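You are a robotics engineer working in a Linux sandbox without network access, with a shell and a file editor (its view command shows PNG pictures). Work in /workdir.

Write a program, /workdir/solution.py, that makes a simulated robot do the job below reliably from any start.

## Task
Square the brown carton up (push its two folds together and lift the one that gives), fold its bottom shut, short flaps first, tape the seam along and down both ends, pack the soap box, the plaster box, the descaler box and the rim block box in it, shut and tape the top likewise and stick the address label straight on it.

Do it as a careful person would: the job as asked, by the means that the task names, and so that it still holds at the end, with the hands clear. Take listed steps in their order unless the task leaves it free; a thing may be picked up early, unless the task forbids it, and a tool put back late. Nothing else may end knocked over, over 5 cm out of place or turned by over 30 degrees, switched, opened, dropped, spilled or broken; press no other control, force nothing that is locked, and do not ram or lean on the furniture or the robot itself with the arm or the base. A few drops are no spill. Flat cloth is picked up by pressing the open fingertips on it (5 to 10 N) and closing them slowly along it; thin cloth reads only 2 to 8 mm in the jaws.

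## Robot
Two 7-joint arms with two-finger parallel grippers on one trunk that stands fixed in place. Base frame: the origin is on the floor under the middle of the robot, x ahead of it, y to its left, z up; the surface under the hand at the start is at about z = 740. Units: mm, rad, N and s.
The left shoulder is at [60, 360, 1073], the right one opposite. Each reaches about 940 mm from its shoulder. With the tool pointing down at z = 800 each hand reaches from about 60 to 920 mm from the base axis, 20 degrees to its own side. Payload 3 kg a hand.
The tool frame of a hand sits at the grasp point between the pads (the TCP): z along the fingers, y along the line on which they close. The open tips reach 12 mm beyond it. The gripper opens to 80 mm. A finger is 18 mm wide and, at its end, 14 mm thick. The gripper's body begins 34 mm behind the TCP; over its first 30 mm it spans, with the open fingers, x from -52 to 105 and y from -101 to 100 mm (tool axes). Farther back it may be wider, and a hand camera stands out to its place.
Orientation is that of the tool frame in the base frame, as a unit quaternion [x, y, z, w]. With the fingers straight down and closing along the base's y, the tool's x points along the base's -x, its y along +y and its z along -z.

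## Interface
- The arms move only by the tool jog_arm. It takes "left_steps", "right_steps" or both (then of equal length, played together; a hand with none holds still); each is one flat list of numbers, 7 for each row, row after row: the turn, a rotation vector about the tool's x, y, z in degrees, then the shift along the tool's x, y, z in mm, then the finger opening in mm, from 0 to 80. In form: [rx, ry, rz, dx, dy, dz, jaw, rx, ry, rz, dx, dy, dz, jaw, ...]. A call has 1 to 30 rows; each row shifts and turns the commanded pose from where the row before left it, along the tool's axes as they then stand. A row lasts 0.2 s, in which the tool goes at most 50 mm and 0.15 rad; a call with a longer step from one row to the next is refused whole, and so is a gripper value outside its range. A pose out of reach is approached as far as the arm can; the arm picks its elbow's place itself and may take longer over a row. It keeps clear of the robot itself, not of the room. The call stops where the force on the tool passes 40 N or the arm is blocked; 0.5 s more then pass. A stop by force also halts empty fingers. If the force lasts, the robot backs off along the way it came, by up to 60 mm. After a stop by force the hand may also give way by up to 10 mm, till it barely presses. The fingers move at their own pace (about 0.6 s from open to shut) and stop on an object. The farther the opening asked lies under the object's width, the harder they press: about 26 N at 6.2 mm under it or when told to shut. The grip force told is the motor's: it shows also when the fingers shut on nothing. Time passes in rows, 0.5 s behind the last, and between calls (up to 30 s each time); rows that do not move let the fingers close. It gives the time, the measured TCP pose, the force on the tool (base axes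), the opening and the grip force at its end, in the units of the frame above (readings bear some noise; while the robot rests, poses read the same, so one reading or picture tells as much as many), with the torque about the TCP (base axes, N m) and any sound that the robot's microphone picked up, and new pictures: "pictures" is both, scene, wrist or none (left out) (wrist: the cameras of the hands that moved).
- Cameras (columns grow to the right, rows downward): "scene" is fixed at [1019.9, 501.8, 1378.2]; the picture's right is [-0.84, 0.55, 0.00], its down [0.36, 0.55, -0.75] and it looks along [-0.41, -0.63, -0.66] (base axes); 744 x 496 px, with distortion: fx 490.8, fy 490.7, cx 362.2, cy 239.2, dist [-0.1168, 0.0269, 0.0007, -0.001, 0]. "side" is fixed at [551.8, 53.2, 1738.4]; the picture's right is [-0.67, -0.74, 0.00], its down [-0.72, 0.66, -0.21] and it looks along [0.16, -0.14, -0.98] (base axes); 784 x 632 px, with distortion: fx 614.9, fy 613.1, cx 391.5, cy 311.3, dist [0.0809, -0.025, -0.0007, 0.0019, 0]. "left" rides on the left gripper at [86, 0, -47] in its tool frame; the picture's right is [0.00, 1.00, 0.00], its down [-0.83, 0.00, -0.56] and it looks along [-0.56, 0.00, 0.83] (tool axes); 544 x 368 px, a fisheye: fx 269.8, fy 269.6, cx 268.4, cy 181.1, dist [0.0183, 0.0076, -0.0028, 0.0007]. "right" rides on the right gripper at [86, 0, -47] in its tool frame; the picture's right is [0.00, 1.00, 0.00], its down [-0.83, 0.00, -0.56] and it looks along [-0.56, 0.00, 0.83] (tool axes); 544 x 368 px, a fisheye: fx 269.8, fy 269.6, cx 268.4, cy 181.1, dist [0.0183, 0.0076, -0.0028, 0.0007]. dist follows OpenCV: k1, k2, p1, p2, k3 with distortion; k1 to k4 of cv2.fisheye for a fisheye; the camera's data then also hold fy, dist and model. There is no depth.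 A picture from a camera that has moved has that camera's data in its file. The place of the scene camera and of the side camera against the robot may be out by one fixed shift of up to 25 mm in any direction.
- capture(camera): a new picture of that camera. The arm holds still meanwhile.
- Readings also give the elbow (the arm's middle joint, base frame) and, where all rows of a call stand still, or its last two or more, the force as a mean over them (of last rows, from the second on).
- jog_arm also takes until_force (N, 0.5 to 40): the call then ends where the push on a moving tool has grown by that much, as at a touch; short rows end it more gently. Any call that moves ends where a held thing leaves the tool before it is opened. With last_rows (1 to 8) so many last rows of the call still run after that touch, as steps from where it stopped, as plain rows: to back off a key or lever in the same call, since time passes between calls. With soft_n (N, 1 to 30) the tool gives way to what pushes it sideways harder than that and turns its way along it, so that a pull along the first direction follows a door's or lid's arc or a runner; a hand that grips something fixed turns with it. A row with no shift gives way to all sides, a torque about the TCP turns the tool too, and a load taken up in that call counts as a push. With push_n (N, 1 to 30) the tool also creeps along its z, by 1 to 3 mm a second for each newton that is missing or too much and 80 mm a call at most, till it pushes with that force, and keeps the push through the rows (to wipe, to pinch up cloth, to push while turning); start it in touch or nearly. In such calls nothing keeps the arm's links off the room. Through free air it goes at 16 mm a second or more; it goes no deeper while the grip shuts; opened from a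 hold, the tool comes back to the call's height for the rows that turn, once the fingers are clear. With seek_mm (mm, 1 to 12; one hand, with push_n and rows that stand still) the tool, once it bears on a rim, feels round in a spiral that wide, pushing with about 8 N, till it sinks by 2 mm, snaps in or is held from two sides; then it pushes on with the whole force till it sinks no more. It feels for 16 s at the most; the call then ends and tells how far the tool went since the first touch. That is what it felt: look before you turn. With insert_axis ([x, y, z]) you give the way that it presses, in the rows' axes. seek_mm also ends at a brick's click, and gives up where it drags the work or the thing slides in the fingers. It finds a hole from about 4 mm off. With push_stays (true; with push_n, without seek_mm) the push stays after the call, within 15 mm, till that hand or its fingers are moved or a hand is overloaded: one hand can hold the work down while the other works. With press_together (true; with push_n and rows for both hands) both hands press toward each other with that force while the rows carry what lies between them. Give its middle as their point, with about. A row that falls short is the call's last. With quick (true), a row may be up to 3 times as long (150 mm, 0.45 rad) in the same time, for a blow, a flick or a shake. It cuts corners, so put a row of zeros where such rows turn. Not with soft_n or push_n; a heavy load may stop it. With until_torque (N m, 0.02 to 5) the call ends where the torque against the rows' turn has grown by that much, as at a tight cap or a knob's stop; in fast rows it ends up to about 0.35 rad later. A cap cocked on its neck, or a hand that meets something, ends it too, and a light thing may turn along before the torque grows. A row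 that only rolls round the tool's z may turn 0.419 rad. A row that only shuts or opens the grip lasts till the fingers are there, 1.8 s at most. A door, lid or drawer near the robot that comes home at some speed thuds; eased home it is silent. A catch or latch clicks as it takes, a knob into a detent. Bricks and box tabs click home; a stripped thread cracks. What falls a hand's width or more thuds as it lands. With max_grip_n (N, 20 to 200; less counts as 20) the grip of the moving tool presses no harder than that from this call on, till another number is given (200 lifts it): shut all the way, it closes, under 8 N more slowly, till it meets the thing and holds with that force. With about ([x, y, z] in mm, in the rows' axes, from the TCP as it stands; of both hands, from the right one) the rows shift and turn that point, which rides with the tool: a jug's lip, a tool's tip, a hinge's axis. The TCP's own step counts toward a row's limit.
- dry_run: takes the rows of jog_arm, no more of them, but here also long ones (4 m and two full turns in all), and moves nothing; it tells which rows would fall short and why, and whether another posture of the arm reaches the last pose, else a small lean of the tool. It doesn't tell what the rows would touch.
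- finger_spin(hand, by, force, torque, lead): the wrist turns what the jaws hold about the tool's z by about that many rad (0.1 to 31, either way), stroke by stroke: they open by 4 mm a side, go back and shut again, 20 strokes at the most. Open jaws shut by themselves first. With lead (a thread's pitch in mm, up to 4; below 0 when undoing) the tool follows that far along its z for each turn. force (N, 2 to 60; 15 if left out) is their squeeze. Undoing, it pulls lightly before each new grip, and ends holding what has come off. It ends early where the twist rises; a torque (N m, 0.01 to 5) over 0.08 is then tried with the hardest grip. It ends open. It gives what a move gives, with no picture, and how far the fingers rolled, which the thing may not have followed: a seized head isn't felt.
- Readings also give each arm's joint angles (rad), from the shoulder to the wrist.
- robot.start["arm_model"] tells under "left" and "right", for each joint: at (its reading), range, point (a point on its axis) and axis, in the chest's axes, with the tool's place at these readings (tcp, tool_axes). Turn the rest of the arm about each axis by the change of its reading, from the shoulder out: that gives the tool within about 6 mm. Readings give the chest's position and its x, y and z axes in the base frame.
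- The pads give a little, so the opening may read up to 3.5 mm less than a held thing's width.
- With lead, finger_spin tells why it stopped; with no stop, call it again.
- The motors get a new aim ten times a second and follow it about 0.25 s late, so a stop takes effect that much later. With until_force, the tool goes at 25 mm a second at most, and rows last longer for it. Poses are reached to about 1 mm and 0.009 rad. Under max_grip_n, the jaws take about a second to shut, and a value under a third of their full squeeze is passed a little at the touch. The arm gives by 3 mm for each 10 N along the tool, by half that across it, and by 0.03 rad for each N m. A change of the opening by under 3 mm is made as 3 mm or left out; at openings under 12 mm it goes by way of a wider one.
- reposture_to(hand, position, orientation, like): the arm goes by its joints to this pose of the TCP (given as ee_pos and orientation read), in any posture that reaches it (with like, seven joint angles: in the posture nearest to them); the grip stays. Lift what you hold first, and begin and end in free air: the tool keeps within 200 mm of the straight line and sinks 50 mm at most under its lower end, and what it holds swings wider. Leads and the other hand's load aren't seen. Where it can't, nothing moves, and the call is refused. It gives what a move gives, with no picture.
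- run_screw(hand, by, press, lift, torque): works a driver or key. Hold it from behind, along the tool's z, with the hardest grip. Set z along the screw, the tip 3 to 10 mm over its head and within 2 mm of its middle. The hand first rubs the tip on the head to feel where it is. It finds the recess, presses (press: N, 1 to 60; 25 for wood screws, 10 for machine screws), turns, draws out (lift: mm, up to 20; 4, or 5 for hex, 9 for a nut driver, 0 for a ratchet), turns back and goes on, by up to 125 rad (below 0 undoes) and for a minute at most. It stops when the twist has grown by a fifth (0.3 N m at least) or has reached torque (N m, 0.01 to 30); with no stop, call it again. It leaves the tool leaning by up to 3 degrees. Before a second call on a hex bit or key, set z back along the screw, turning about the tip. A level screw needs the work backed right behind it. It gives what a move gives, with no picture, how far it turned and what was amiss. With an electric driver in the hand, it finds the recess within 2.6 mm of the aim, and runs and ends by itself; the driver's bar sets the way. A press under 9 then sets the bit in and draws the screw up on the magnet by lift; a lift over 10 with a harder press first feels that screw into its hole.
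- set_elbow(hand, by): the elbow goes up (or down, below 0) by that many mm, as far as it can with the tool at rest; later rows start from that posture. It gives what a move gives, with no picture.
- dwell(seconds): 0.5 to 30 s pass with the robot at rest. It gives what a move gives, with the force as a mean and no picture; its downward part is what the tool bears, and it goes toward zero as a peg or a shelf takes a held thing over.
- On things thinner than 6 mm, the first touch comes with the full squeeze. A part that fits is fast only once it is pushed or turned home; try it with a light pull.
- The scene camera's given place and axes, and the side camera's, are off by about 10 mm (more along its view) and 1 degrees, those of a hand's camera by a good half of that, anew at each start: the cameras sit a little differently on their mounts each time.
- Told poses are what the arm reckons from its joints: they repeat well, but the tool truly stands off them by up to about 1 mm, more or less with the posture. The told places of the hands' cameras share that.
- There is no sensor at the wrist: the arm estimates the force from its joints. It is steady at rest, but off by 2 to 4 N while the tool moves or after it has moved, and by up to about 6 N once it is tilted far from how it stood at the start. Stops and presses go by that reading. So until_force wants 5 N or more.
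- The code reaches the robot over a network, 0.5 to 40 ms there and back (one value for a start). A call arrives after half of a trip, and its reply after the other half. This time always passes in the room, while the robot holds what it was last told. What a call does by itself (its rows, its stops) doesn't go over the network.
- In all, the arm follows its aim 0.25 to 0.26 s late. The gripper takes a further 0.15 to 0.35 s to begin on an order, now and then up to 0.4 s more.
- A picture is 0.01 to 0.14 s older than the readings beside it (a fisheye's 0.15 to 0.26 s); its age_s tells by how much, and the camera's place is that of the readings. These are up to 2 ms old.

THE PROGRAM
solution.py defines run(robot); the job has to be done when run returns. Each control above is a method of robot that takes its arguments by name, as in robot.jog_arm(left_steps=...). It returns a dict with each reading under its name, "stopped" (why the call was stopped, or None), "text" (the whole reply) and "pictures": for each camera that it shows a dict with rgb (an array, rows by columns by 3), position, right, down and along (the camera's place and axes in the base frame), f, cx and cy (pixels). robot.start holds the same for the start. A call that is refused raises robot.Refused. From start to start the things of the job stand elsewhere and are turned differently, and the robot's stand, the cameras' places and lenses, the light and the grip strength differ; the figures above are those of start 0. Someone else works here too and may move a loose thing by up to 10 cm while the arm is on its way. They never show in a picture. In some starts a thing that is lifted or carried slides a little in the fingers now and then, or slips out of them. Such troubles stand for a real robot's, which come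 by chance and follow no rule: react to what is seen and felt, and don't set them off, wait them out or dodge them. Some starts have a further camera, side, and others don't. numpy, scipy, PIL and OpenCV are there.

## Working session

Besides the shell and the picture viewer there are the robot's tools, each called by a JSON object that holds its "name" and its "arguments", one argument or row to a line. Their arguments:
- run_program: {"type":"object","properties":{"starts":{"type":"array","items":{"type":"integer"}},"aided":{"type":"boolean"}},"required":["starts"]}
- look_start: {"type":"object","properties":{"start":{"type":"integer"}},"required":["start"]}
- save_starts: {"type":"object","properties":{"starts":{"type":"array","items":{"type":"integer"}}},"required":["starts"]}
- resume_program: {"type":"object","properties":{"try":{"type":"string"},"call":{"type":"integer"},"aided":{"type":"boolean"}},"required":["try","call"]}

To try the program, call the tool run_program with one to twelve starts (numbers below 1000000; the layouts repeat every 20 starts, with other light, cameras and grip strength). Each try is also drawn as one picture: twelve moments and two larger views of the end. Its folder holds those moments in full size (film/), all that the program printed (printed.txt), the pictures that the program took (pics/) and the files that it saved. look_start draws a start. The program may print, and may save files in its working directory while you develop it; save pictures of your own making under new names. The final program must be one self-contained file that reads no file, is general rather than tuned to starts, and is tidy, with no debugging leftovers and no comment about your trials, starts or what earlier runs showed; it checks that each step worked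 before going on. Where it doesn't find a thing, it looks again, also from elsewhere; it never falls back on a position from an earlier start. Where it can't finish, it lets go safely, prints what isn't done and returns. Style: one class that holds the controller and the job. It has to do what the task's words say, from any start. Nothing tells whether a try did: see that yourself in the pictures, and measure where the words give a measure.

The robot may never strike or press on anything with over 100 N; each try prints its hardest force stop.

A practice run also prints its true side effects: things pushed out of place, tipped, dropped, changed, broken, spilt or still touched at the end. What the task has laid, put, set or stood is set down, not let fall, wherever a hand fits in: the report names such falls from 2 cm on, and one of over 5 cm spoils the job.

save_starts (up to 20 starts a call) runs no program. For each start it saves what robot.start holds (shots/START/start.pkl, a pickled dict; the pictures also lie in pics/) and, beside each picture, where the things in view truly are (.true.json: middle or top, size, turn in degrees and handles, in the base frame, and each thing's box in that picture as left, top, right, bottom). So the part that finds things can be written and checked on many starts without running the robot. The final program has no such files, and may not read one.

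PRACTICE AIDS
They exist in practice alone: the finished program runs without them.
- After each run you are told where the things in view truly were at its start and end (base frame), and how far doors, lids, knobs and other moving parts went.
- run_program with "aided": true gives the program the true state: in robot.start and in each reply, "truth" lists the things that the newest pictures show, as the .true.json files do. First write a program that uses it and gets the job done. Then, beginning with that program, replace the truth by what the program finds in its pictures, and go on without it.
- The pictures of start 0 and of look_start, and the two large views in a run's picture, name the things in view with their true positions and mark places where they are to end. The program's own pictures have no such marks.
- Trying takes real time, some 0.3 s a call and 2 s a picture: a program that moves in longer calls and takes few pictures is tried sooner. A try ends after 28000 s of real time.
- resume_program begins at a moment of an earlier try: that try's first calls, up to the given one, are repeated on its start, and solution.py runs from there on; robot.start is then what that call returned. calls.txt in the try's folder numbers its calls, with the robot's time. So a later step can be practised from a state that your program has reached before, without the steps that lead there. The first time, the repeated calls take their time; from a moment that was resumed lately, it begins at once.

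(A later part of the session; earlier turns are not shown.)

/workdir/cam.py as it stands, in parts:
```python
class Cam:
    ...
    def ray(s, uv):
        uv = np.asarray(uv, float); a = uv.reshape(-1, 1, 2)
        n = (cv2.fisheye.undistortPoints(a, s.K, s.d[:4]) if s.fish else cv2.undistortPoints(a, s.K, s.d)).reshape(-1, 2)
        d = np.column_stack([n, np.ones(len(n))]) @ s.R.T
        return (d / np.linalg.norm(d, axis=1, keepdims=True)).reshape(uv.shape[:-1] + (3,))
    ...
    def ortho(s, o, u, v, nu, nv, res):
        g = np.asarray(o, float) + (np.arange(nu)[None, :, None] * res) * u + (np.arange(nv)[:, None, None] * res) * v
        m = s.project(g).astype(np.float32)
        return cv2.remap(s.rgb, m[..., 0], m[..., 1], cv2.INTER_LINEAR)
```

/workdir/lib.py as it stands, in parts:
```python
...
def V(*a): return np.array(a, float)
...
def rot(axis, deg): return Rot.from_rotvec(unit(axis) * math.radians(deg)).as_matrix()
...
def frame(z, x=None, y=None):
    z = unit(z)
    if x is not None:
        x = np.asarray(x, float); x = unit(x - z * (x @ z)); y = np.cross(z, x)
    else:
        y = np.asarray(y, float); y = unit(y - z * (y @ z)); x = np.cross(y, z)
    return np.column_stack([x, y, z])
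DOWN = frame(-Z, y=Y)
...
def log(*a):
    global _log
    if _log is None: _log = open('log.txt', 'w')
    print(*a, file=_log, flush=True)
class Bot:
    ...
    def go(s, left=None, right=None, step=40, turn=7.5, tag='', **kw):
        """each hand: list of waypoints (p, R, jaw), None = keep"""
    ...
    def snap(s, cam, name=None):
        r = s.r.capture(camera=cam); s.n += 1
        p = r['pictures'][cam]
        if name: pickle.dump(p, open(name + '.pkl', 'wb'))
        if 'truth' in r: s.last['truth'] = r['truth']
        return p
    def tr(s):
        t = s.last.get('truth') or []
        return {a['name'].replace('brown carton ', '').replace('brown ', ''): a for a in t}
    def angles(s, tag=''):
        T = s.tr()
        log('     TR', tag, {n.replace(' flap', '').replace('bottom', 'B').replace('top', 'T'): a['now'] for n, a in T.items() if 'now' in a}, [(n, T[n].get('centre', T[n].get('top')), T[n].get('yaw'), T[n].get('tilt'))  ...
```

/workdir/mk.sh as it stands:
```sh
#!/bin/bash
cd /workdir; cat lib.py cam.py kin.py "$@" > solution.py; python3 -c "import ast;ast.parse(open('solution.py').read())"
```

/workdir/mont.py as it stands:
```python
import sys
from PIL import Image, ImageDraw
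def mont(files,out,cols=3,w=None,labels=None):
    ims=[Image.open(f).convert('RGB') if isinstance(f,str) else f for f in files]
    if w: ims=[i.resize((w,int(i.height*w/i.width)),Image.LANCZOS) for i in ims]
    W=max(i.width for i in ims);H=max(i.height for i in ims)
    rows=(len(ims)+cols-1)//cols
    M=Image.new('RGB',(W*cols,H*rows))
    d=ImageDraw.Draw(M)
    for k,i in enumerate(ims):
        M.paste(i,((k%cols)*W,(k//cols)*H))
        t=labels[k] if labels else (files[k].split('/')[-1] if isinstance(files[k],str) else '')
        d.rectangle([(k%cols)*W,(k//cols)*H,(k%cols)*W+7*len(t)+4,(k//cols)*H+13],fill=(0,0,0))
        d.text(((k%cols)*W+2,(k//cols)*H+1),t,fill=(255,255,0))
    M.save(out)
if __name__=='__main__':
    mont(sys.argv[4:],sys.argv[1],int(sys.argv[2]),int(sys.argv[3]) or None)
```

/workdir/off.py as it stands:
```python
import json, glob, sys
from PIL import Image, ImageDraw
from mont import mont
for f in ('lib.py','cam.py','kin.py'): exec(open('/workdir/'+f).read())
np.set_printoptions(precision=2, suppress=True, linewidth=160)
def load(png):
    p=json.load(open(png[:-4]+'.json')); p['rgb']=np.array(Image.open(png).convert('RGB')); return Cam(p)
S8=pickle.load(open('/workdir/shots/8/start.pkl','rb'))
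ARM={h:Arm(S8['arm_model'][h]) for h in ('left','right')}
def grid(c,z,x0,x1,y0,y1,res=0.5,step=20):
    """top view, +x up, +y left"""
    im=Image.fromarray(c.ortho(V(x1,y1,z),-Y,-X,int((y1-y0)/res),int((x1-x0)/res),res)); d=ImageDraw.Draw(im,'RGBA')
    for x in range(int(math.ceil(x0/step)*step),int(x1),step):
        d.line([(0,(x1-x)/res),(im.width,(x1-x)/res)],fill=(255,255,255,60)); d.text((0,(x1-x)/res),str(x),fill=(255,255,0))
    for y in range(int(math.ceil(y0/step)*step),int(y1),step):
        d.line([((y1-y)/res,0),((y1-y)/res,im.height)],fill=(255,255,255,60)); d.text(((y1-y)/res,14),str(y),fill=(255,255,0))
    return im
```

```bash
cd /workdir; R=$(ls -d runs/* | tail -1); echo $R; cat $R/log.txt; ls $R/pics/*.png
```

```text
runs/003_start8
[1] t=2.8  stop=None
     r [ 599.8 -510.5  764.5] err [-0.2 -0.5 -0.5] 0.3 F [-0.4, 0.2, 1.0] T [-0.06, 0.04, -0.08] w 0.0 21.3 q [-0.2   0.59 -0.07  2.14  0.09  0.41 -0.34]
[2] t=4.7 touch stop=stopped in row 7 (right hand): the force on the tool changed by as much as was asked; the commanded pose now lies on the row's line, as far along as the tool got
     r [ 599.2 -510.8  752.4] err [-0.8 -0.8 12.4] 0.3 F [-0.9, 0.6, 2.4] T [-0.12, -0.08, 0.0] w 0.0 21.8 q [-0.2   0.62 -0.06  2.14  0.09  0.39 -0.34]
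clock: 4.7 | left_ee_pos: [569.3, 167.5, 1025.2] | left_orientation: [0.0, 1.0, 0.0, 0.0] | left_ft_force: [-0.5, 0.9, 0.0] | left_torque: [0.15, 0.05, 0.11] | left_gripper_width: 79.9 | left_finger_force: 0.0 | left_joint angles: [0.267, 0.038, 0.094, 2.145, -0.005, 0.958, 0.365] | left_elbow: [149.0, 328.0, 1385.9] | right_ee_pos: [599.2, -510.8, 752.4] | right_orientation: [-0.002, 1.0, -0.002, 0.001] | right_ft_for
[3] t=5.5 3 more stop=None
     r [ 599.4 -510.8  752.3] err [0.2 0.  2.9] 0.3 F [-3.2, 1.0, 9.6] T [-0.14, 0.05, -0.04] w 0.0 21.8 q [-0.21  0.62 -0.06  2.13  0.1   0.39 -0.34]
[4] t=6.6 still stop=None
     r [ 599.4 -510.8  752.3] err [0.2 0.  2.9] 0.3 F [-3.0, 0.7, 8.7] T [-0.11, 0.04, -0.04] w 0.0 22.2 q [-0.2   0.62 -0.06  2.13  0.09  0.39 -0.34]
[5] t=7.7 still stop=None
     r [ 599.4 -510.8  752.3] err [0.2 0.  2.9] 0.3 F [-3.0, 0.6, 8.6] T [-0.11, 0.03, -0.05] w 0.0 21.7 q [-0.2   0.62 -0.06  2.13  0.09  0.39 -0.34]
[6] t=8.9 still stop=None
     r [ 599.4 -510.8  752.3] err [0.2 0.  2.9] 0.3 F [-2.9, 0.7, 8.6] T [-0.11, 0.04, -0.02] w 0.0 21.5 q [-0.2   0.62 -0.06  2.13  0.09  0.39 -0.34]
[7] t=10.4 up stop=None
     r [ 601.  -510.3  900.2] err [ 1.  -0.3  0.2] 0.3 F [-0.9, 0.2, 0.0] T [-0.11, 0.09, -0.01] w 60.1 0.1 q [-0.18  0.28 -0.1   2.18  0.04  0.68 -0.3 ]
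[8] t=11.9  stop=None
     r [ 711.4 -618.4  859.1] err [ 0.3 -0.2 -0.9] 0.4 F [-0.3, -0.4, 1.2] T [-0.06, 0.03, -0.07] w 60.1 0.1 q [-0.32  0.72 -0.07  1.57  0.07  0.86 -0.57]
{'name': 'red tape gun', 'centre': [784.0, -586.0, 769.0], 'size': [307.0, 125.0, 58.0], 'yaw': 10.0, 'tilt': 0, 'foot_top_z': [740.0, 798.0], 'handles': [[695.0, -619.0, 769.0]]}
[10] t=13.9  stop=None
     r [ 711.  -618.6  764. ] err [-0.1 -0.4 -1. ] 0.4 F [0.2, 0.3, 1.7] T [-0.2, 0.1, -0.01] w 60.1 0.1 q [-0.33  0.9  -0.06  1.53  0.08  0.72 -0.58]
[11] t=16.0 grip stop=None
     r [ 710.8 -618.6  763.8] err [-0.3 -0.4 -1.2] 0.3 F [-0.2, -0.8, 1.9] T [-0.08, 0.22, -0.11] w 22.1 28.3 q [-0.32  0.9  -0.06  1.53  0.08  0.72 -0.57]
{'name': 'red tape gun', 'centre': [785.0, -590.0, 769.0], 'size': [307.0, 125.0, 58.0], 'yaw': 9.0, 'tilt': 0, 'foot_top_z': [740.0, 798.0], 'handles': [[695.0, -621.0, 769.0]]}
[12] t=18.5 lift stop=None
     r [ 711.2 -619.1  899.2] err [ 0.1 -0.9 -0.8] 0.7 F [0.8, 0.0, -3.9] T [-0.19, 0.63, -0.06] w 22.1 28.5 q [-0.32  0.66 -0.08  1.56  0.05  0.93 -0.56]
{'name': 'red tape gun', 'centre': [777.0, -591.0, 858.0], 'size': [307.0, 125.0, 58.0], 'yaw': 9.0, 'tilt': 33, 'foot_top_z': [749.0, 967.0], 'handles': [[703.0, -620.0, 909.0]]}
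[13] t=21.3 show stop=None
     l [ 450.5  330.8 1099.3] err [ 0.5  0.8 -0.7] 0.1 F [-1.1, 0.5, -1.3] T [0.32, -0.15, -0.02] w 79.9 0.1 q [ 0.14 -0.51 -0.06  2.5  -0.03  1.14  0.1 ]
     r [ 561.  -250.   929.5] err [ 1.   0.  -0.5] 0.5 F [0.8, -0.6, -4.3] T [-0.25, 0.04, -0.04] w 22.1 27.7 q [-0.09  0.11  0.31  2.35 -0.06  0.68 -1.31]
{'name': 'red tape gun', 'centre': [544.0, -180.0, 889.0], 'size': [307.0, 125.0, 58.0], 'yaw': 90.0, 'tilt': 33, 'foot_top_z': [780.0, 997.0], 'handles': [[561.0, -259.0, 940.0]]}
[15] t=24.7 look0 stop=None
     l [560.6  38.  986.4] err [0.6 0.3 0.4] 0.4 F [0.1, 3.7, -3.5] T [-0.21, 0.2, 0.26] w 79.9 0.1 q [0.31 0.17 0.14 2.18 1.12 0.76 1.18]
[17] t=28.1  stop=None
     l [ 560.3  150.2 1049.3] err [ 0.3  0.2 -0.7] 0.3 F [-1.7, -0.6, -1.7] T [0.26, -0.07, 0.02] w 79.9 0.0 q [ 0.3   0.01  0.1   2.12 -0.    1.02  0.4 ]
[18] t=32.0 look1 stop=None
     l [560.3  70.2 912.9] err [0.3 0.4 0.2] 0.3 F [2.6, 0.8, -4.0] T [0.01, 0.11, -0.13] w 79.9 0.0 q [-0.02  0.63  0.19  2.13  1.7   1.58  0.37]
[20] t=34.0 look2 stop=None
     l [499.6  42.2 900.9] err [0.5 1.3 0.1] 0.3 F [1.7, 1.2, -2.9] T [0.13, -0.14, 0.03] w 79.9 0.0 q [-0.04  0.59  0.46  2.57  2.66  1.72 -0.22]
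[22] t=37.1 look3 stop=None
     l [620.9  41.7 900.3] err [ 0.   0.8 -0.5] 0.3 F [4.1, 2.1, -3.9] T [0.06, -0.05, -0.06] w 79.9 0.1 q [0.08 1.31 0.18 0.97 1.24 2.14 0.92]
runs/003_start8/pics/000_left.png
runs/003_start8/pics/000_right.png
runs/003_start8/pics/000_scene.png
runs/003_start8/pics/000_side.png
runs/003_start8/pics/011_right.png
runs/003_start8/pics/013_right.png
runs/003_start8/pics/014_right.png
runs/003_start8/pics/017_side.png
runs/003_start8/pics/020_left.png
runs/003_start8/pics/024_left.png
runs/003_start8/pics/026_left.png
runs/003_start8/pics/029_left.png
```

```bash
cd /workdir; python3 mont.py v/a.png 2 800 runs/003_start8/pics/{020,024,026,029}_left.png  runs/003_start8/pics/014_right.png runs/003_start8/film/11*
```

```text
(no output)
```

View /workdir/v/a.png

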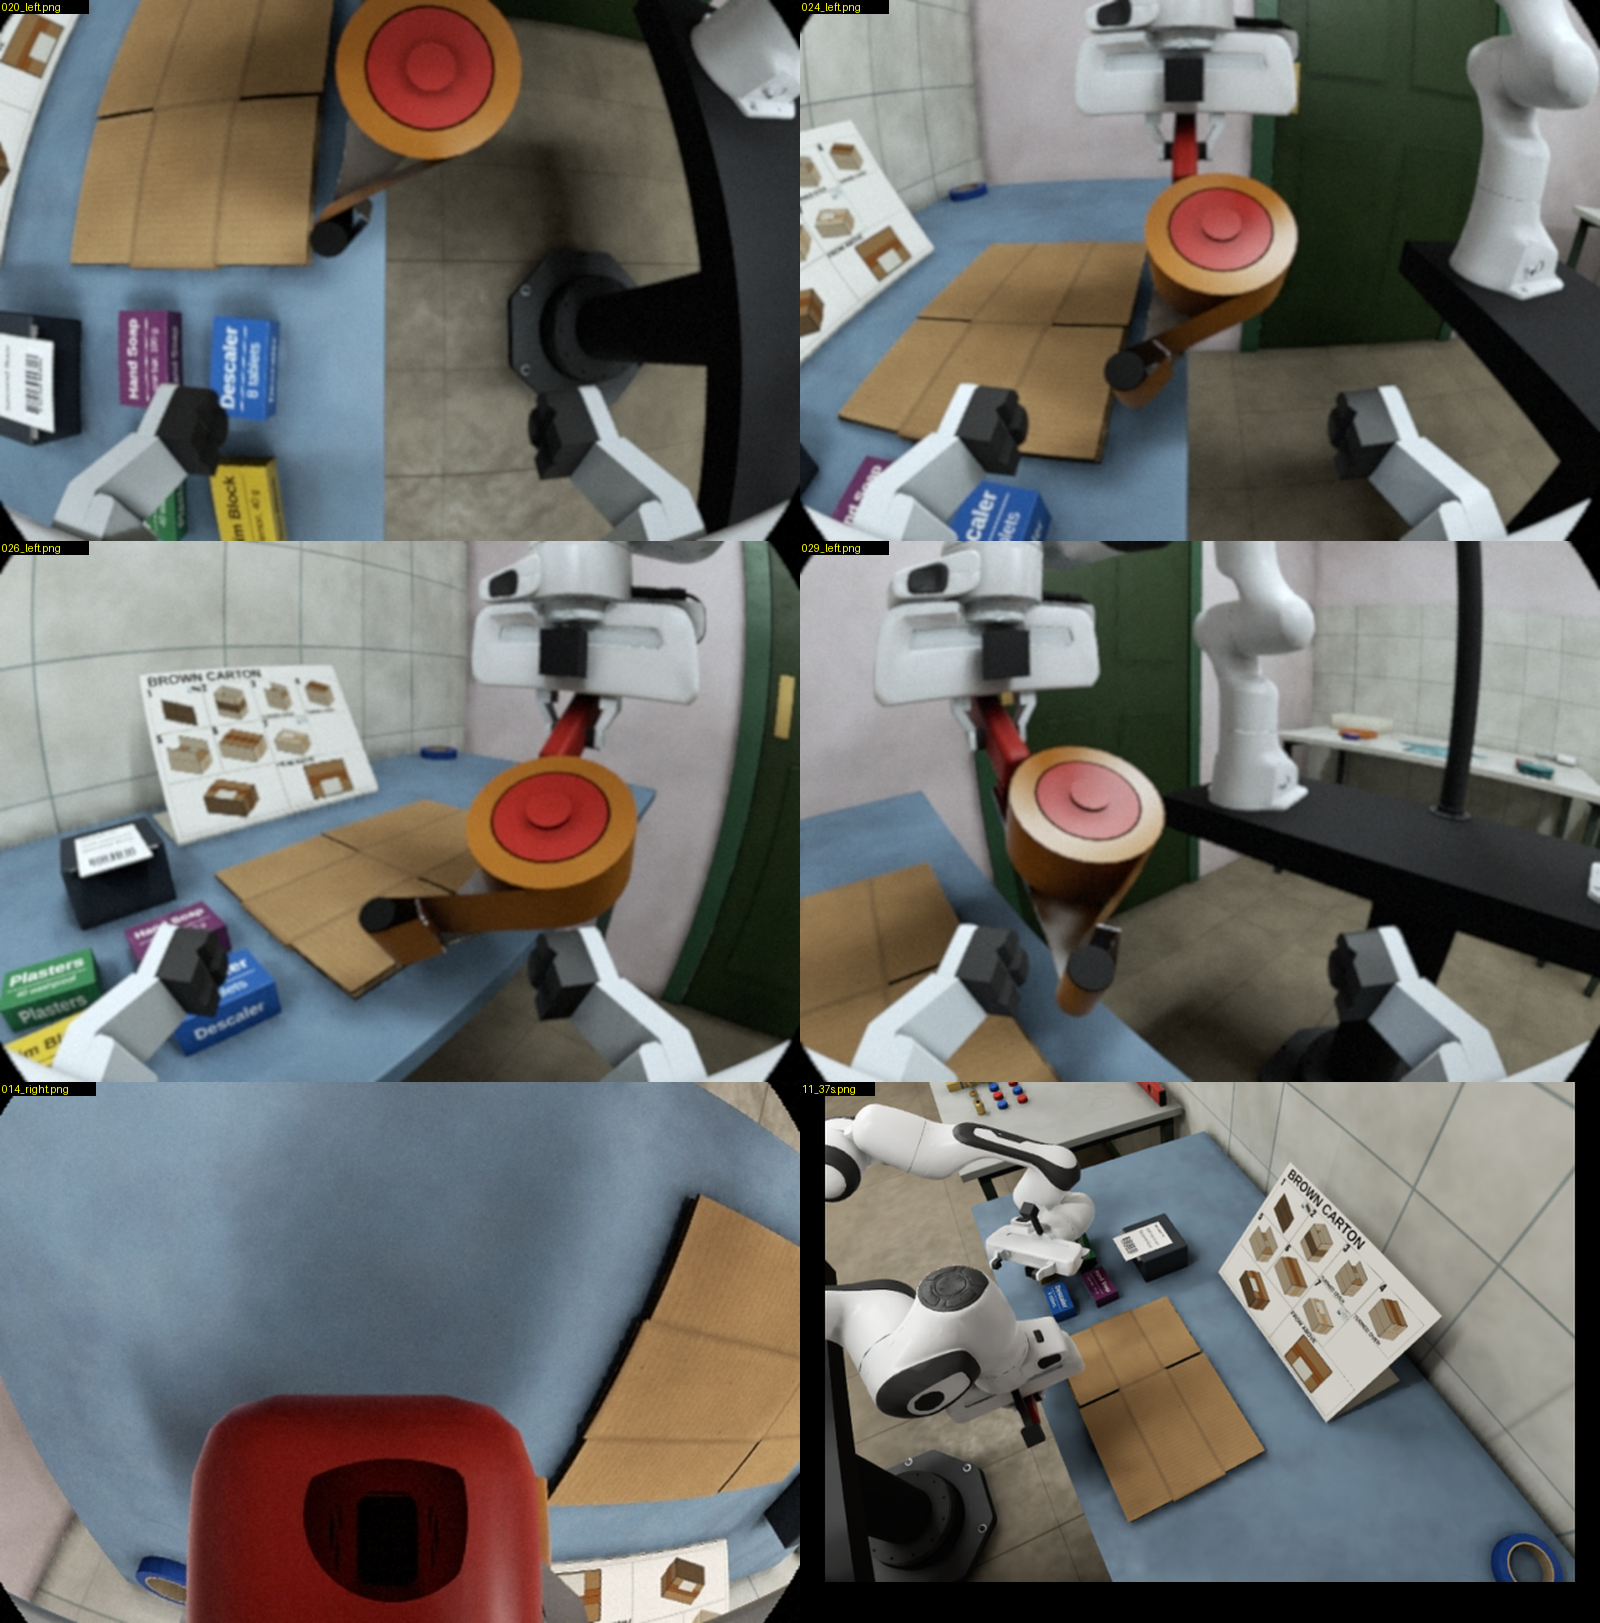

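```bash
cd /workdir; python3 - <<'E'
from off import *
P='runs/003_start8/pics/'
ims=[]
for f,(x,y) in (('020',(232,150)),('024',(232,245)),('026',(280,258)),('029',(198,275))):
    im=np.array(Image.open(P+f+'_left.png').convert('RGB').crop((x-45,y-45,x+45,y+45)))
    im=(255*(im/255.)**0.6).astype(np.uint8)
    ims.append(Image.fromarray(im).resize((450,450),Image.BICUBIC))
mont(ims,'v/a.png',4,None,['']*4)
E
```

```text
(no output)
```

View /workdir/v/a.png

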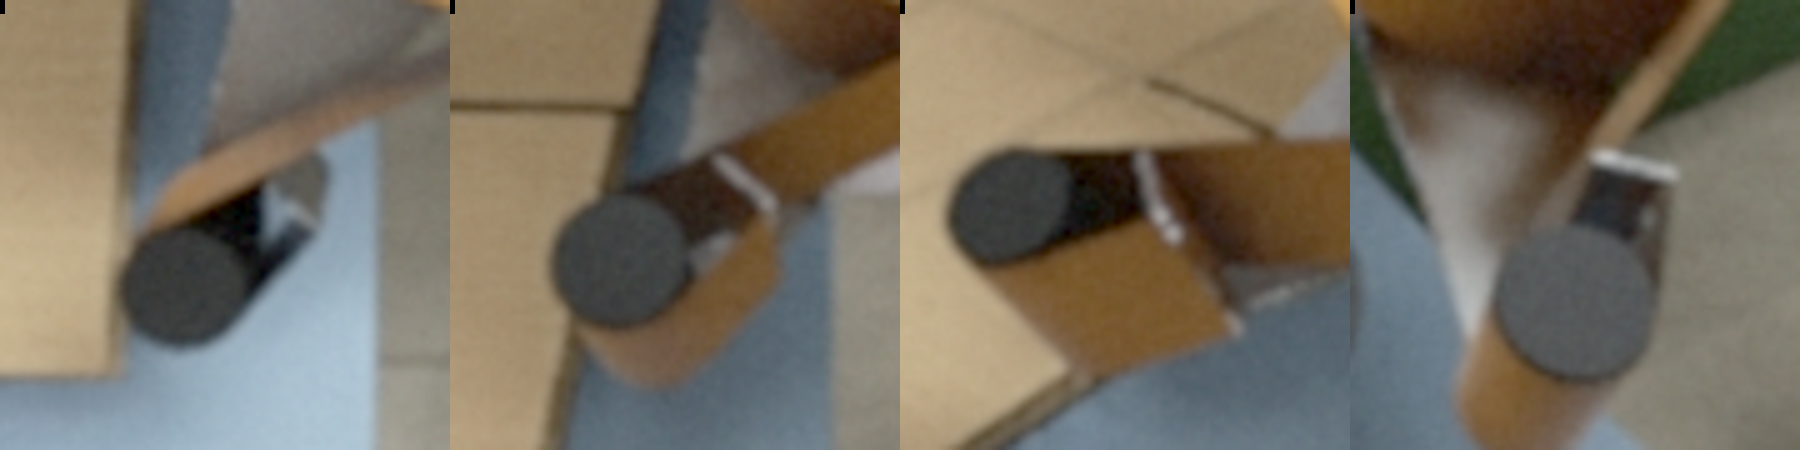

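```bash
cd /workdir; python3 - <<'E'
from off import *
P='runs/003_start8/pics/'
C=V(545,-181,890); a=math.radians(33); G=np.column_stack([V(0,math.cos(a),-math.sin(a)),-X,V(0,math.sin(a),math.cos(a))])
cams={f:load(P+f+'_left.png') for f in ('020','024','026','029')}
off={'020':(232,150),'024':(232,245),'026':(280,258),'029':(198,275)}
def tri(obs,crop=True):
    A=np.zeros((3,3));b=np.zeros(3)
    for f,(u,v) in obs.items():
        if crop: u=off[f][0]-45+u/5-0.5; v=off[f][1]-45+v/5-0.5
        d=cams[f].ray([u,v]); M=np.eye(3)-np.outer(d,d); A+=M; b+=M@cams[f].o
    p=np.linalg.solve(A,b); return G.T@(p-C)
print('roller top',tri({'020':(185,290),'024':(620-450,260),'026':(1010-900,207),'029':(1575-1350,303)}))
print('blade tip top',tri({'020':(312,222),'024':(773-450,205),'026':(1178-900,240),'029':(1677-1350,173)}))
print('blade root top',tri({'020':(272,185),'024':(718-450,157),'026':(1143-900,153),'029':(1592-1350,157)}))
k=544/800
print('knob',tri({'020':(430*k,66*k),'024':(423*k,223*k),'026':(548*k,(808-541)*k),'029':(289*k,(792-541)*k)},False))
ims=[]
for f,z in (('020',25),('024',25),('024',-26)):
    im=cams[f].ortho(C+G@V(-20,80,z),G[:,0],-G[:,1],600,500,0.33); im=Image.fromarray((255*(im/255.)**0.6).astype(np.uint8)); d=ImageDraw.Draw(im,'RGBA')
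    for x in range(-20,180,20): d.line([((x+20)/.33,0),((x+20)/.33,500)],fill=(255,255,255,70)); d.text(((x+20)/.33,15),str(x),fill=(255,255,0))
    for y in range(-80,80,20): d.line([(0,(80-y)/.33),(600,(80-y)/.33)],fill=(255,255,255,70)); d.text((0,(80-y)/.33),str(y),fill=(255,255,0))
    ims.append(im)
c=load('runs/002_start8/pics/010_right.png'); G0=rot(Z,10); C0=V(784,-586,769)
im=Image.fromarray(c.ortho(C0+G0@V(-170,-6,50),G0[:,0],-Z,600,300,0.33)); d=ImageDraw.Draw(im,'RGBA')
for x in range(-160,20,20): d.line([((x+170)/.33,0),((x+170)/.33,500)],fill=(255,255,255,70)); d.text(((x+170)/.33,15),str(x),fill=(255,255,0))
for y in range(-40,50,10): d.line([(0,(50-y)/.33),(600,(50-y)/.33)],fill=(255,255,255,70)); d.text((0,(50-y)/.33),str(y),fill=(255,255,0))
ims.append(im)
mont(ims,'v/a.png',2,None,['']*4)
E
```

```text
roller top [137.83 -56.35  27.4 ]
blade tip top [125.78 -29.58  22.41]
blade root top [117.6  -40.16  26.75]
knob [30.45  4.69 30.79]
```

View /workdir/v/a.png

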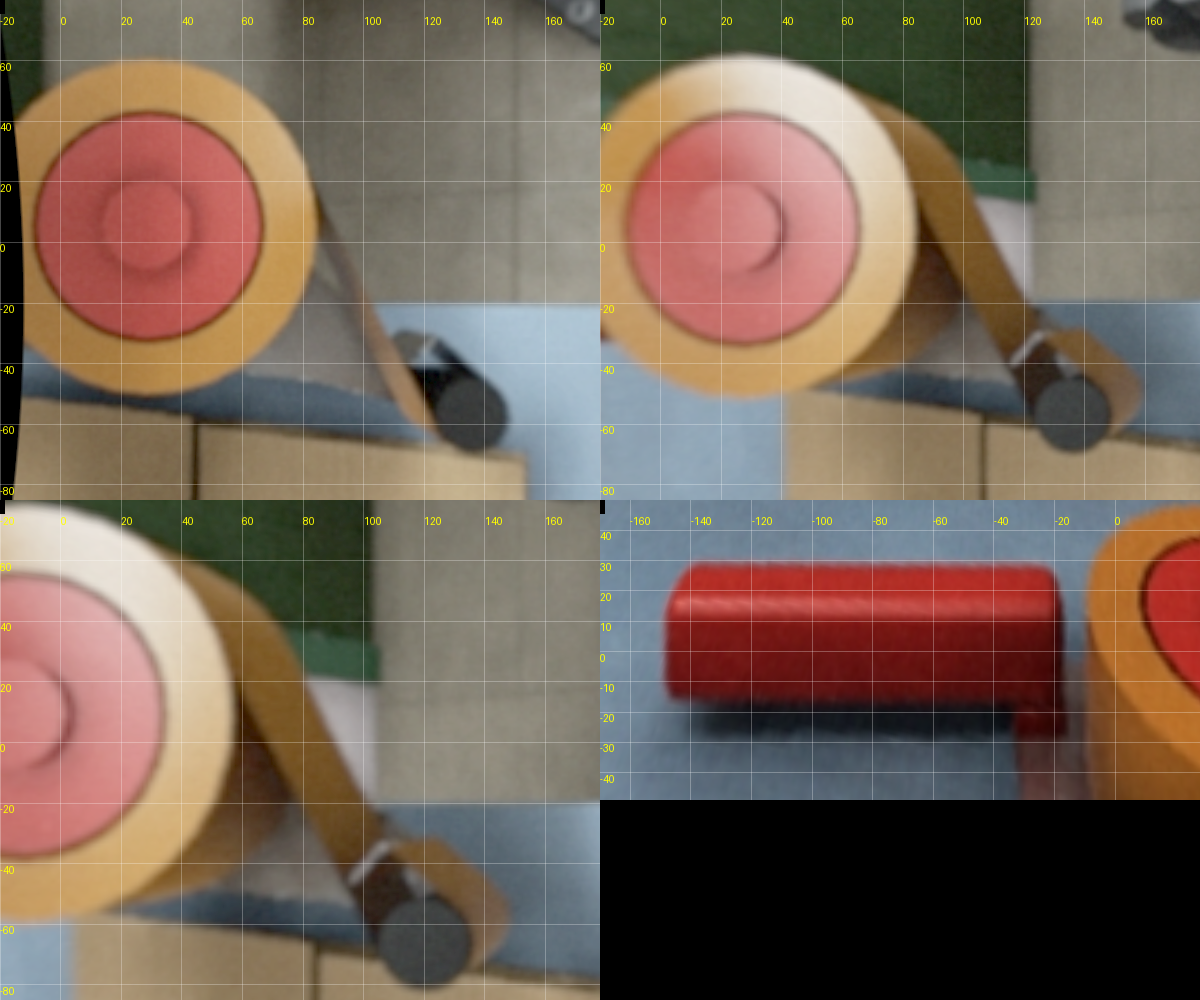

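```bash
cd /workdir
cat > e3.py <<'E'
def run(robot):
    b = Bot(robot)
    b.snap('side'); b.snap('scene'); b.angles()
    b.go(right=[(V(760,-250,900),DOWN,80),(V(760,-250,772),DOWN,80)],left=(V(560,150,1000),frame(-Z,x=Y),60))
    b.go(right=(V(760,-250,745),DOWN,80),step=3,until_force=7,tag='touch')
    p=b.cmd['right'][0]-2*Z
    b.go(right=(p,DOWN,80),tag='press')
    b.go(right=(p+V(-100,-10,0),DOWN,80),step=12,tag='drag'); b.angles()
    b.go(right=(V(660,-260,830),DOWN,60),pictures='scene'); b.angles()
    c=b.tr()['carton']['centre']; x=c[0]; yl=c[1]+120; yr=yl-410
    RL=frame(-Z,x=Y); RR=rot(X,20)@frame(-Z,x=Y)
    log(RR)
    tipR=lambda y,z: V(x,y,z)-RR@V(9,0,12)
    b.go(left=[(V(x,yl+17,850),RL,60),(V(x,yl+17,754),RL,60)],right=[(tipR(yr-8,850),RR,60),(tipR(yr-8,748),RR,60)],step=25)
    b.go(left=(V(x,yl+9,754),RL,60),right=(tipR(yr,747),RR,60),step=3,pictures='both',tag='at folds'); b.angles()
    for th in (6,12,20,30,45,60,75,90,100,110):
        a=math.radians(th)
        b.go(right=(tipR(yl-240-170*math.cos(a)+3,742+170*math.sin(a)-4),RR,60),step=6,tag=f'th{th}',pictures='scene' if th in (20,45,75,110) else None); b.angles()
    p=b.cmd['right'][0]
    b.go(right=(p+V(0,-60,10),RR,60),step=6,tag='back'); b.angles()
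    b.go(right=(p+V(0,-120,60),RR,60),step=10,tag='back',pictures='scene'); b.angles()
    robot.dwell(seconds=5); b.snap('scene'); b.angles()
E
./mk.sh e3.py
```

```text
(no output)
```

{"name": "run_program", "arguments": {
  "starts": [8],
  "aided": true
}}

```text
start 8: the program ran to its end; ended at 42 s after 23 calls; force stops 0; side effects: none; picture: runs/004_start8/film.png
truly, at the start (base frame, mm): brown carton middle [760.0, -165.0, 742.0], turned -90.0 degrees; soap box middle [770.0, 40.0, 755.0], turned -87.0 degrees; brown carton inside top [715.0, -165.0, 828.0], turned -90.0 degrees; plaster box middle [770.0, 165.0, 753.0], turned -94.0 degrees; descaler box middle [675.0, 40.0, 757.0], turned -92.0 degrees; rim block box middle [675.0, 165.0, 756.0], turned -85.0 degrees; address label middle [895.0, 70.0, 815.0], turned -90.0 degrees; brown carton back bottom flap middle [666.0, -335.0, 752.0], turned to 0.0 degrees (shut 90.0, open 0.0); brown carton right bottom flap middle [670.0, -370.0, 745.0], turned to -0.0 degrees (shut 90.0, open 0.0); brown carton back wall middle [760.0, -335.0, 752.0], turned to 178.0 degrees (shut 90.0, open 0.0); brown carton front bottom flap middle [666.0, -165.0, 742.0], turned to 0.0 degrees (shut 90.0, open 0.0); brown carton right wall middle [760.0, -370.0, 745.0], turned to 2.0 degrees (shut 90.0, open 0.0); brown carton left bottom flap middle [670.0, -130.0, 749.0], turned to 0.0 degrees (shut 90.0, open 0.0); brown carton left wall middle [760.0, -130.0, 749.0], turned to 2.0 degrees (shut 90.0, open 0.0); label feeder middle [921.0, 70.0, 777.0], turned -90.0 degrees; brown carton back top flap middle [854.0, -335.0, 752.0], turned to 0.0 degrees (shut 90.0, open 0.0)
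truly, at the end (base frame, mm): brown carton middle [696.0, -170.0, 742.0], turned -90.0 degrees; soap box middle [770.0, 40.0, 755.0], turned -87.0 degrees; brown carton inside top [652.0, -170.0, 828.0], turned -90.0 degrees; plaster box middle [770.0, 165.0, 753.0], turned -94.0 degrees; descaler box middle [675.0, 40.0, 757.0], turned -92.0 degrees; rim block box middle [675.0, 165.0, 756.0], turned -85.0 degrees; address label middle [895.0, 70.0, 815.0], turned -90.0 degrees; brown carton left wall middle [696.0, -135.0, 749.0], turned to 2.0 degrees (shut 90.0, open 0.0); brown carton left bottom flap middle [606.0, -135.0, 749.0], turned to 0.0 degrees (shut 90.0, open 0.0); brown carton left top flap middle [786.0, -136.0, 749.0], turned to 0.0 degrees (shut 90.0, open 0.0); brown carton front bottom flap middle [602.0, -170.0, 742.0], turned to 0.0 degrees (shut 90.0, open 0.0); brown carton front top flap middle [790.0, -171.0, 742.0], turned to 0.0 degrees (shut 90.0, open 0.0); brown carton back wall middle [695.0, -340.0, 752.0], turned to 178.0 degrees (shut 90.0, open 0.0); brown carton right wall middle [695.0, -376.0, 745.0], turned to 2.0 degrees (shut 90.0, open 0.0); brown carton back bottom flap middle [602.0, -340.0, 752.0], turned to 0.0 degrees (shut 90.0, open 0.0); brown carton back top flap middle [789.0, -341.0, 752.0], turned to 0.0 degrees (shut 90.0, open 0.0)
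truly, parts that move: brown carton back bottom flap turns from 90 (shut) to 0 (open) degrees: 0 at the start, 0 to 0 on the way, 0 at the end; brown carton right bottom flap turns from 90 (shut) to 0 (open) degrees: -0 at the start, -0 to -0 on the way, -0 at the end; brown carton back wall turns from 90 (shut) to 0 (open) degrees: 178 at the start, 178 to 178 on the way, 178 at the end; brown carton front bottom flap turns from 90 (shut) to 0 (open) degrees: 0 at the start, 0 to 0 on the way, 0 at the end; brown carton right wall turns from 90 (shut) to 0 (open) degrees: 2 at the start, 2 to 2 on the way, 2 at the end; brown carton left bottom flap turns from 90 (shut) to 0 (open) degrees: 0 at the start, 0 to 0 on the way, 0 at the end; brown carton left wall turns from 90 (shut) to 0 (open) degrees: 2 at the start, 2 to 2 on the way, 2 at the end; brown carton back top flap turns from 90 (shut) to 0 (open) degrees: 0 at the start, 0 to 0 on the way, 0 at the end
```

```bash
cd /workdir; R=$(ls -d runs/* | tail -1); echo $R; sed 's/ q \[.*//' $R/log.txt | grep -v ^clock | cut -c1-260; python3 mont.py v/a.png 3 620 $R/pics/*scene.png
```

```text
runs/004_start8
     TR  {'back B': 0.0, 'right B': -0.0, 'back wall': 178.0, 'front B': 0.0, 'right wall': 2.0, 'left B': 0.0, 'left wall': 2.0, 'back T': 0.0} [('carton', [760.0, -165.0, 742.0], -90.0, 0), ('inside', [715.0, -165.0, 828.0], -90.0, None)]
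[3] t=3.9  stop=None
     l [ 559.9  150.4 1000.5] err [-0.1  0.4  0.5] 0.1 F [-0.5, 2.6, -0.5] T [-0.11, -0.05, -0.01] w 60.1 0.0
     r [ 760.2 -250.   773.6] err [0.2 0.  1.6] 0.1 F [-0.3, -0.5, 0.9] T [-0.06, -0.11, 0.0] w 79.9 0.0
[4] t=5.4 touch stop=stopped in row 5 (right hand): the force on the tool changed by as much as was asked; the commanded pose now lies on the row's line, as far along as the tool got
     r [ 759.9 -250.   765.5] err [-0.1  0.  20.5] 0.1 F [1.0, -0.7, 1.0] T [-0.02, 0.12, 0.06] w 79.9 0.0
[5] t=6.2 press stop=None
     r [ 760.  -249.9  765.4] err [0.1 0.1 1.9] 0.2 F [-0.6, -0.9, 4.5] T [-0.09, 0.14, 0.01] w 79.9 0.0
[6] t=8.5 drag stop=None
     r [ 660.6 -259.5  765.4] err [0.7 0.5 1.9] 0.3 F [2.2, 0.7, 3.9] T [-0.14, 0.11, -0.08] w 79.9 0.1
     TR  {'back wall': 178.0, 'back B': 0.0, 'front B': 0.0, 'right wall': 2.0, 'left wall': 2.0, 'right B': -0.0, 'left B': 0.0, 'back T': 0.0, 'front T': 0.0} [('carton', [696.0, -172.0, 742.0], -92.0, 0), ('inside', [651.0, -170.0, 828.0], -92.0, None)]
[7] t=9.6  stop=None
     r [ 659.7 -260.2  829.3] err [-0.3 -0.2 -0.7] 0.3 F [0.5, -0.3, 0.5] T [-0.18, 0.03, 0.0] w 60.1 0.1
     TR  {'back wall': 178.0, 'back B': 0.0, 'front B': 0.0, 'left wall': 2.0, 'right B': -0.0, 'left B': 0.0, 'back T': 0.0, 'front T': 0.0, 'left T': 0.0} [('carton', [695.0, -172.0, 742.0], -92.0, 0), ('inside', [651.0, -171.0, 828.0], -92.0, None)]
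[[ 0.          1.          0.        ]
 [ 0.93969262  0.          0.34202014]
 [ 0.34202014  0.         -0.93969262]]
[8] t=13.8  stop=None
     l [694.9 -34.4 754.9] err [-0.1  0.6  0.9] 0.2 F [-0.6, 0.5, -0.4] T [-0.16, -0.05, -0.01] w 60.1 0.0
     r [ 695.3 -482.8  756.3] err [ 0.3 -0.2  0.1] 0.1 F [-0.1, 0.4, 1.5] T [-0.28, -0.01, 0.06] w 60.1 0.1
[9] t=14.9 at folds stop=None
     l [694.5 -42.2 755.1] err [-0.5  0.8  1.1] 0.1 F [-1.8, 2.5, -0.7] T [-0.23, 0.06, -0.01] w 60.1 0.1
     r [ 695.4 -474.8  754.7] err [ 0.4 -0.2 -0.5] 0.1 F [-0.5, -1.5, 0.0] T [-0.07, -0.04, 0.05] w 60.1 0.2
     TR  {'left wall': 2.0, 'left B': 0.0, 'left T': 0.0, 'back wall': 178.0, 'back T': 0.0, 'front B': 0.0, 'front T': 0.0, 'back B': 0.0} [('carton', [694.0, -171.0, 742.0], -92.0, 0), ('inside', [650.0, -170.0, 828.0], -92.0, None), ('red tape gun', [784.0,
[10] t=15.9 th6 stop=None
     r [ 695.2 -470.4  762.9] err [ 0.2  0.2 -1.1] 0.1 F [-1.3, -0.3, -0.2] T [-0.13, -0.15, 0.0] w 60.1 0.1
     TR  {'left wall': 2.0, 'left B': 0.0, 'back wall': 178.0, 'left T': 0.0, 'front B': 0.0, 'back T': 0.0, 'front T': 0.0, 'back B': 0.0} [('carton', [696.0, -170.0, 742.0], -90.0, 0), ('inside', [652.0, -170.0, 828.0], -90.0, None), ('red tape gun', [784.0,
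[11] t=17.0 th12 stop=None
     r [ 694.8 -467.7  780.7] err [-0.2  0.1 -0.8] 0.0 F [-1.1, 0.2, -0.7] T [-0.1, -0.09, -0.02] w 60.1 0.2
     TR  {'left wall': 2.0, 'left B': 0.0, 'back wall': 178.0, 'left T': 0.0, 'front B': 0.0, 'front T': 0.0, 'back T': 0.0, 'back B': 0.0} [('carton', [696.0, -170.0, 742.0], -90.0, 0), ('inside', [652.0, -170.0, 828.0], -90.0, None), ('red tape gun', [784.0,
[12] t=18.4 th20 stop=None
     r [ 695.  -461.3  803.4] err [ 0.   0.  -0.9] 0.1 F [1.1, -0.4, 0.3] T [-0.06, 0.23, 0.09] w 60.1 0.1
     TR  {'left wall': 2.0, 'left B': 0.0, 'left T': 0.0, 'back wall': 178.0, 'front B': 0.0, 'front T': 0.0, 'back T': 0.0, 'back B': 0.0} [('carton', [696.0, -170.0, 742.0], -90.0, 0), ('inside', [652.0, -170.0, 828.0], -90.0, None), ('red tape gun', [784.0,
[13] t=19.9 th30 stop=None
     r [ 694.2 -448.9  830.3] err [-0.8 -0.1 -0.9] 0.1 F [0.8, 0.2, -0.1] T [-0.03, 0.15, 0.01] w 60.1 0.0
     TR  {'left wall': 2.0, 'left B': 0.0, 'left T': 0.0, 'back wall': 178.0, 'front B': 0.0, 'front T': 0.0, 'back B': 0.0, 'back T': 0.0} [('carton', [696.0, -170.0, 742.0], -90.0, 0), ('inside', [652.0, -170.0, 828.0], -90.0, None), ('red tape gun', [784.0,
[14] t=22.1 th45 stop=None
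     r [ 695.1 -422.2  865.6] err [ 0.1 -0.4 -0.8] 0.1 F [-0.1, 0.0, 1.0] T [-0.12, 0.05, 0.0] w 60.1 0.1
     TR  {'left wall': 2.0, 'left B': 0.0, 'left T': 0.0, 'back wall': 178.0, 'front B': 0.0, 'front T': 0.0, 'back T': 0.0, 'back B': 0.0} [('carton', [696.0, -170.0, 742.0], -90.0, 0), ('inside', [652.0, -170.0, 828.0], -90.0, None), ('red tape gun', [784.0,
[15] t=24.2 th60 stop=None
     r [ 694.5 -386.9  893.4] err [-0.5 -0.3 -0. ] 0.1 F [0.9, -0.4, 0.8] T [-0.16, 0.11, -0.02] w 60.1 0.0
     TR  {'left wall': 2.0, 'left B': 0.0, 'left T': 0.0, 'back wall': 178.0, 'front B': 0.0, 'front T': 0.0, 'back B': 0.0, 'back T': 0.0} [('carton', [696.0, -170.0, 742.0], -90.0, 0), ('inside', [652.0, -170.0, 828.0], -90.0, None), ('red tape gun', [784.0,
[16] t=26.4 th75 stop=None
     r [ 694.9 -346.4  909.4] err [-0.1 -0.8 -1. ] 0.1 F [0.2, -0.1, -0.3] T [-0.11, -0.02, -0.03] w 60.1 0.1
     TR  {'left wall': 2.0, 'left B': 0.0, 'left T': 0.0, 'back wall': 178.0, 'front B': 0.0, 'front T': 0.0, 'right wall': 2.0, 'back B': 0.0, 'back T': 0.0} [('carton', [696.0, -170.0, 742.0], -90.0, 0), ('inside', [652.0, -170.0, 828.0], -90.0, None)]
[17] t=28.5 th90 stop=None
     r [ 694.7 -302.1  915.5] err [-0.3 -0.5 -0.7] 0.1 F [0.6, -0.9, 0.6] T [-0.06, 0.07, 0.05] w 60.1 0.0
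     TR  {'left wall': 2.0, 'left B': 0.0, 'left T': 0.0, 'front B': 0.0, 'front T': 0.0, 'back wall': 178.0, 'right wall': 2.0, 'back B': 0.0, 'back T': 0.0} [('carton', [696.0, -170.0, 742.0], -90.0, 0), ('inside', [652.0, -170.0, 828.0], -90.0, None)]
[18] t=30.1 th100 stop=None
     r [ 695.5 -272.3  912.5] err [ 0.5 -0.3 -1.1] 0.1 F [0.2, -0.9, 0.8] T [0.09, 0.05, 0.03] w 60.1 0.1
     TR  {'left wall': 2.0, 'left B': 0.0, 'left T': 0.0, 'front B': 0.0, 'front T': 0.0, 'back wall': 178.0, 'right wall': 2.0, 'back B': 0.0, 'back T': 0.0} [('carton', [696.0, -170.0, 742.0], -90.0, 0), ('inside', [652.0, -170.0, 828.0], -90.0, None)]
[19] t=31.6 th110 stop=None
     r [ 694.9 -243.9  906.1] err [-0.1 -0.5  0.2] 0.1 F [0.4, -0.6, 0.7] T [-0.04, 0.05, 0.05] w 60.1 0.0
     TR  {'left wall': 2.0, 'left B': 0.0, 'left T': 0.0, 'front B': 0.0, 'front T': 0.0, 'back wall': 178.0, 'back B': 0.0, 'back T': 0.0, 'right wall': 2.0} [('carton', [696.0, -170.0, 742.0], -90.0, 0), ('inside', [652.0, -170.0, 828.0], -90.0, None)]
[20] t=34.4 back stop=None
     r [ 695.7 -303.2  915.6] err [ 0.7  0.2 -0.3] 0.1 F [0.1, -0.3, -1.0] T [0.06, 0.05, -0.01] w 60.1 0.1
     TR  {'left wall': 2.0, 'left B': 0.0, 'left T': 0.0, 'front B': 0.0, 'front T': 0.0, 'back wall': 178.0, 'right wall': 2.0, 'back T': 0.0, 'back B': 0.0} [('carton', [696.0, -170.0, 742.0], -90.0, 0), ('inside', [652.0, -170.0, 828.0], -90.0, None)]
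[21] t=36.5 back stop=None
     r [ 695.3 -363.2  964.8] err [ 0.3  0.2 -1.1] 0.1 F [0.0, -0.1, -0.5] T [-0.13, 0.08, 0.09] w 60.1 0.0
     TR  {'left wall': 2.0, 'left B': 0.0, 'left T': 0.0, 'front B': 0.0, 'front T': 0.0, 'back wall': 178.0, 'right wall': 2.0, 'back B': 0.0, 'back T': 0.0} [('carton', [696.0, -170.0, 742.0], -90.0, 0), ('inside', [652.0, -170.0, 828.0], -90.0, None)]
     TR  {'left wall': 2.0, 'left B': 0.0, 'left T': 0.0, 'front B': 0.0, 'front T': 0.0, 'back wall': 178.0, 'right wall': 2.0, 'back B': 0.0, 'back T': 0.0} [('carton', [696.0, -170.0, 742.0], -90.0, 0), ('inside', [652.0, -170.0, 828.0], -90.0, None)]
```

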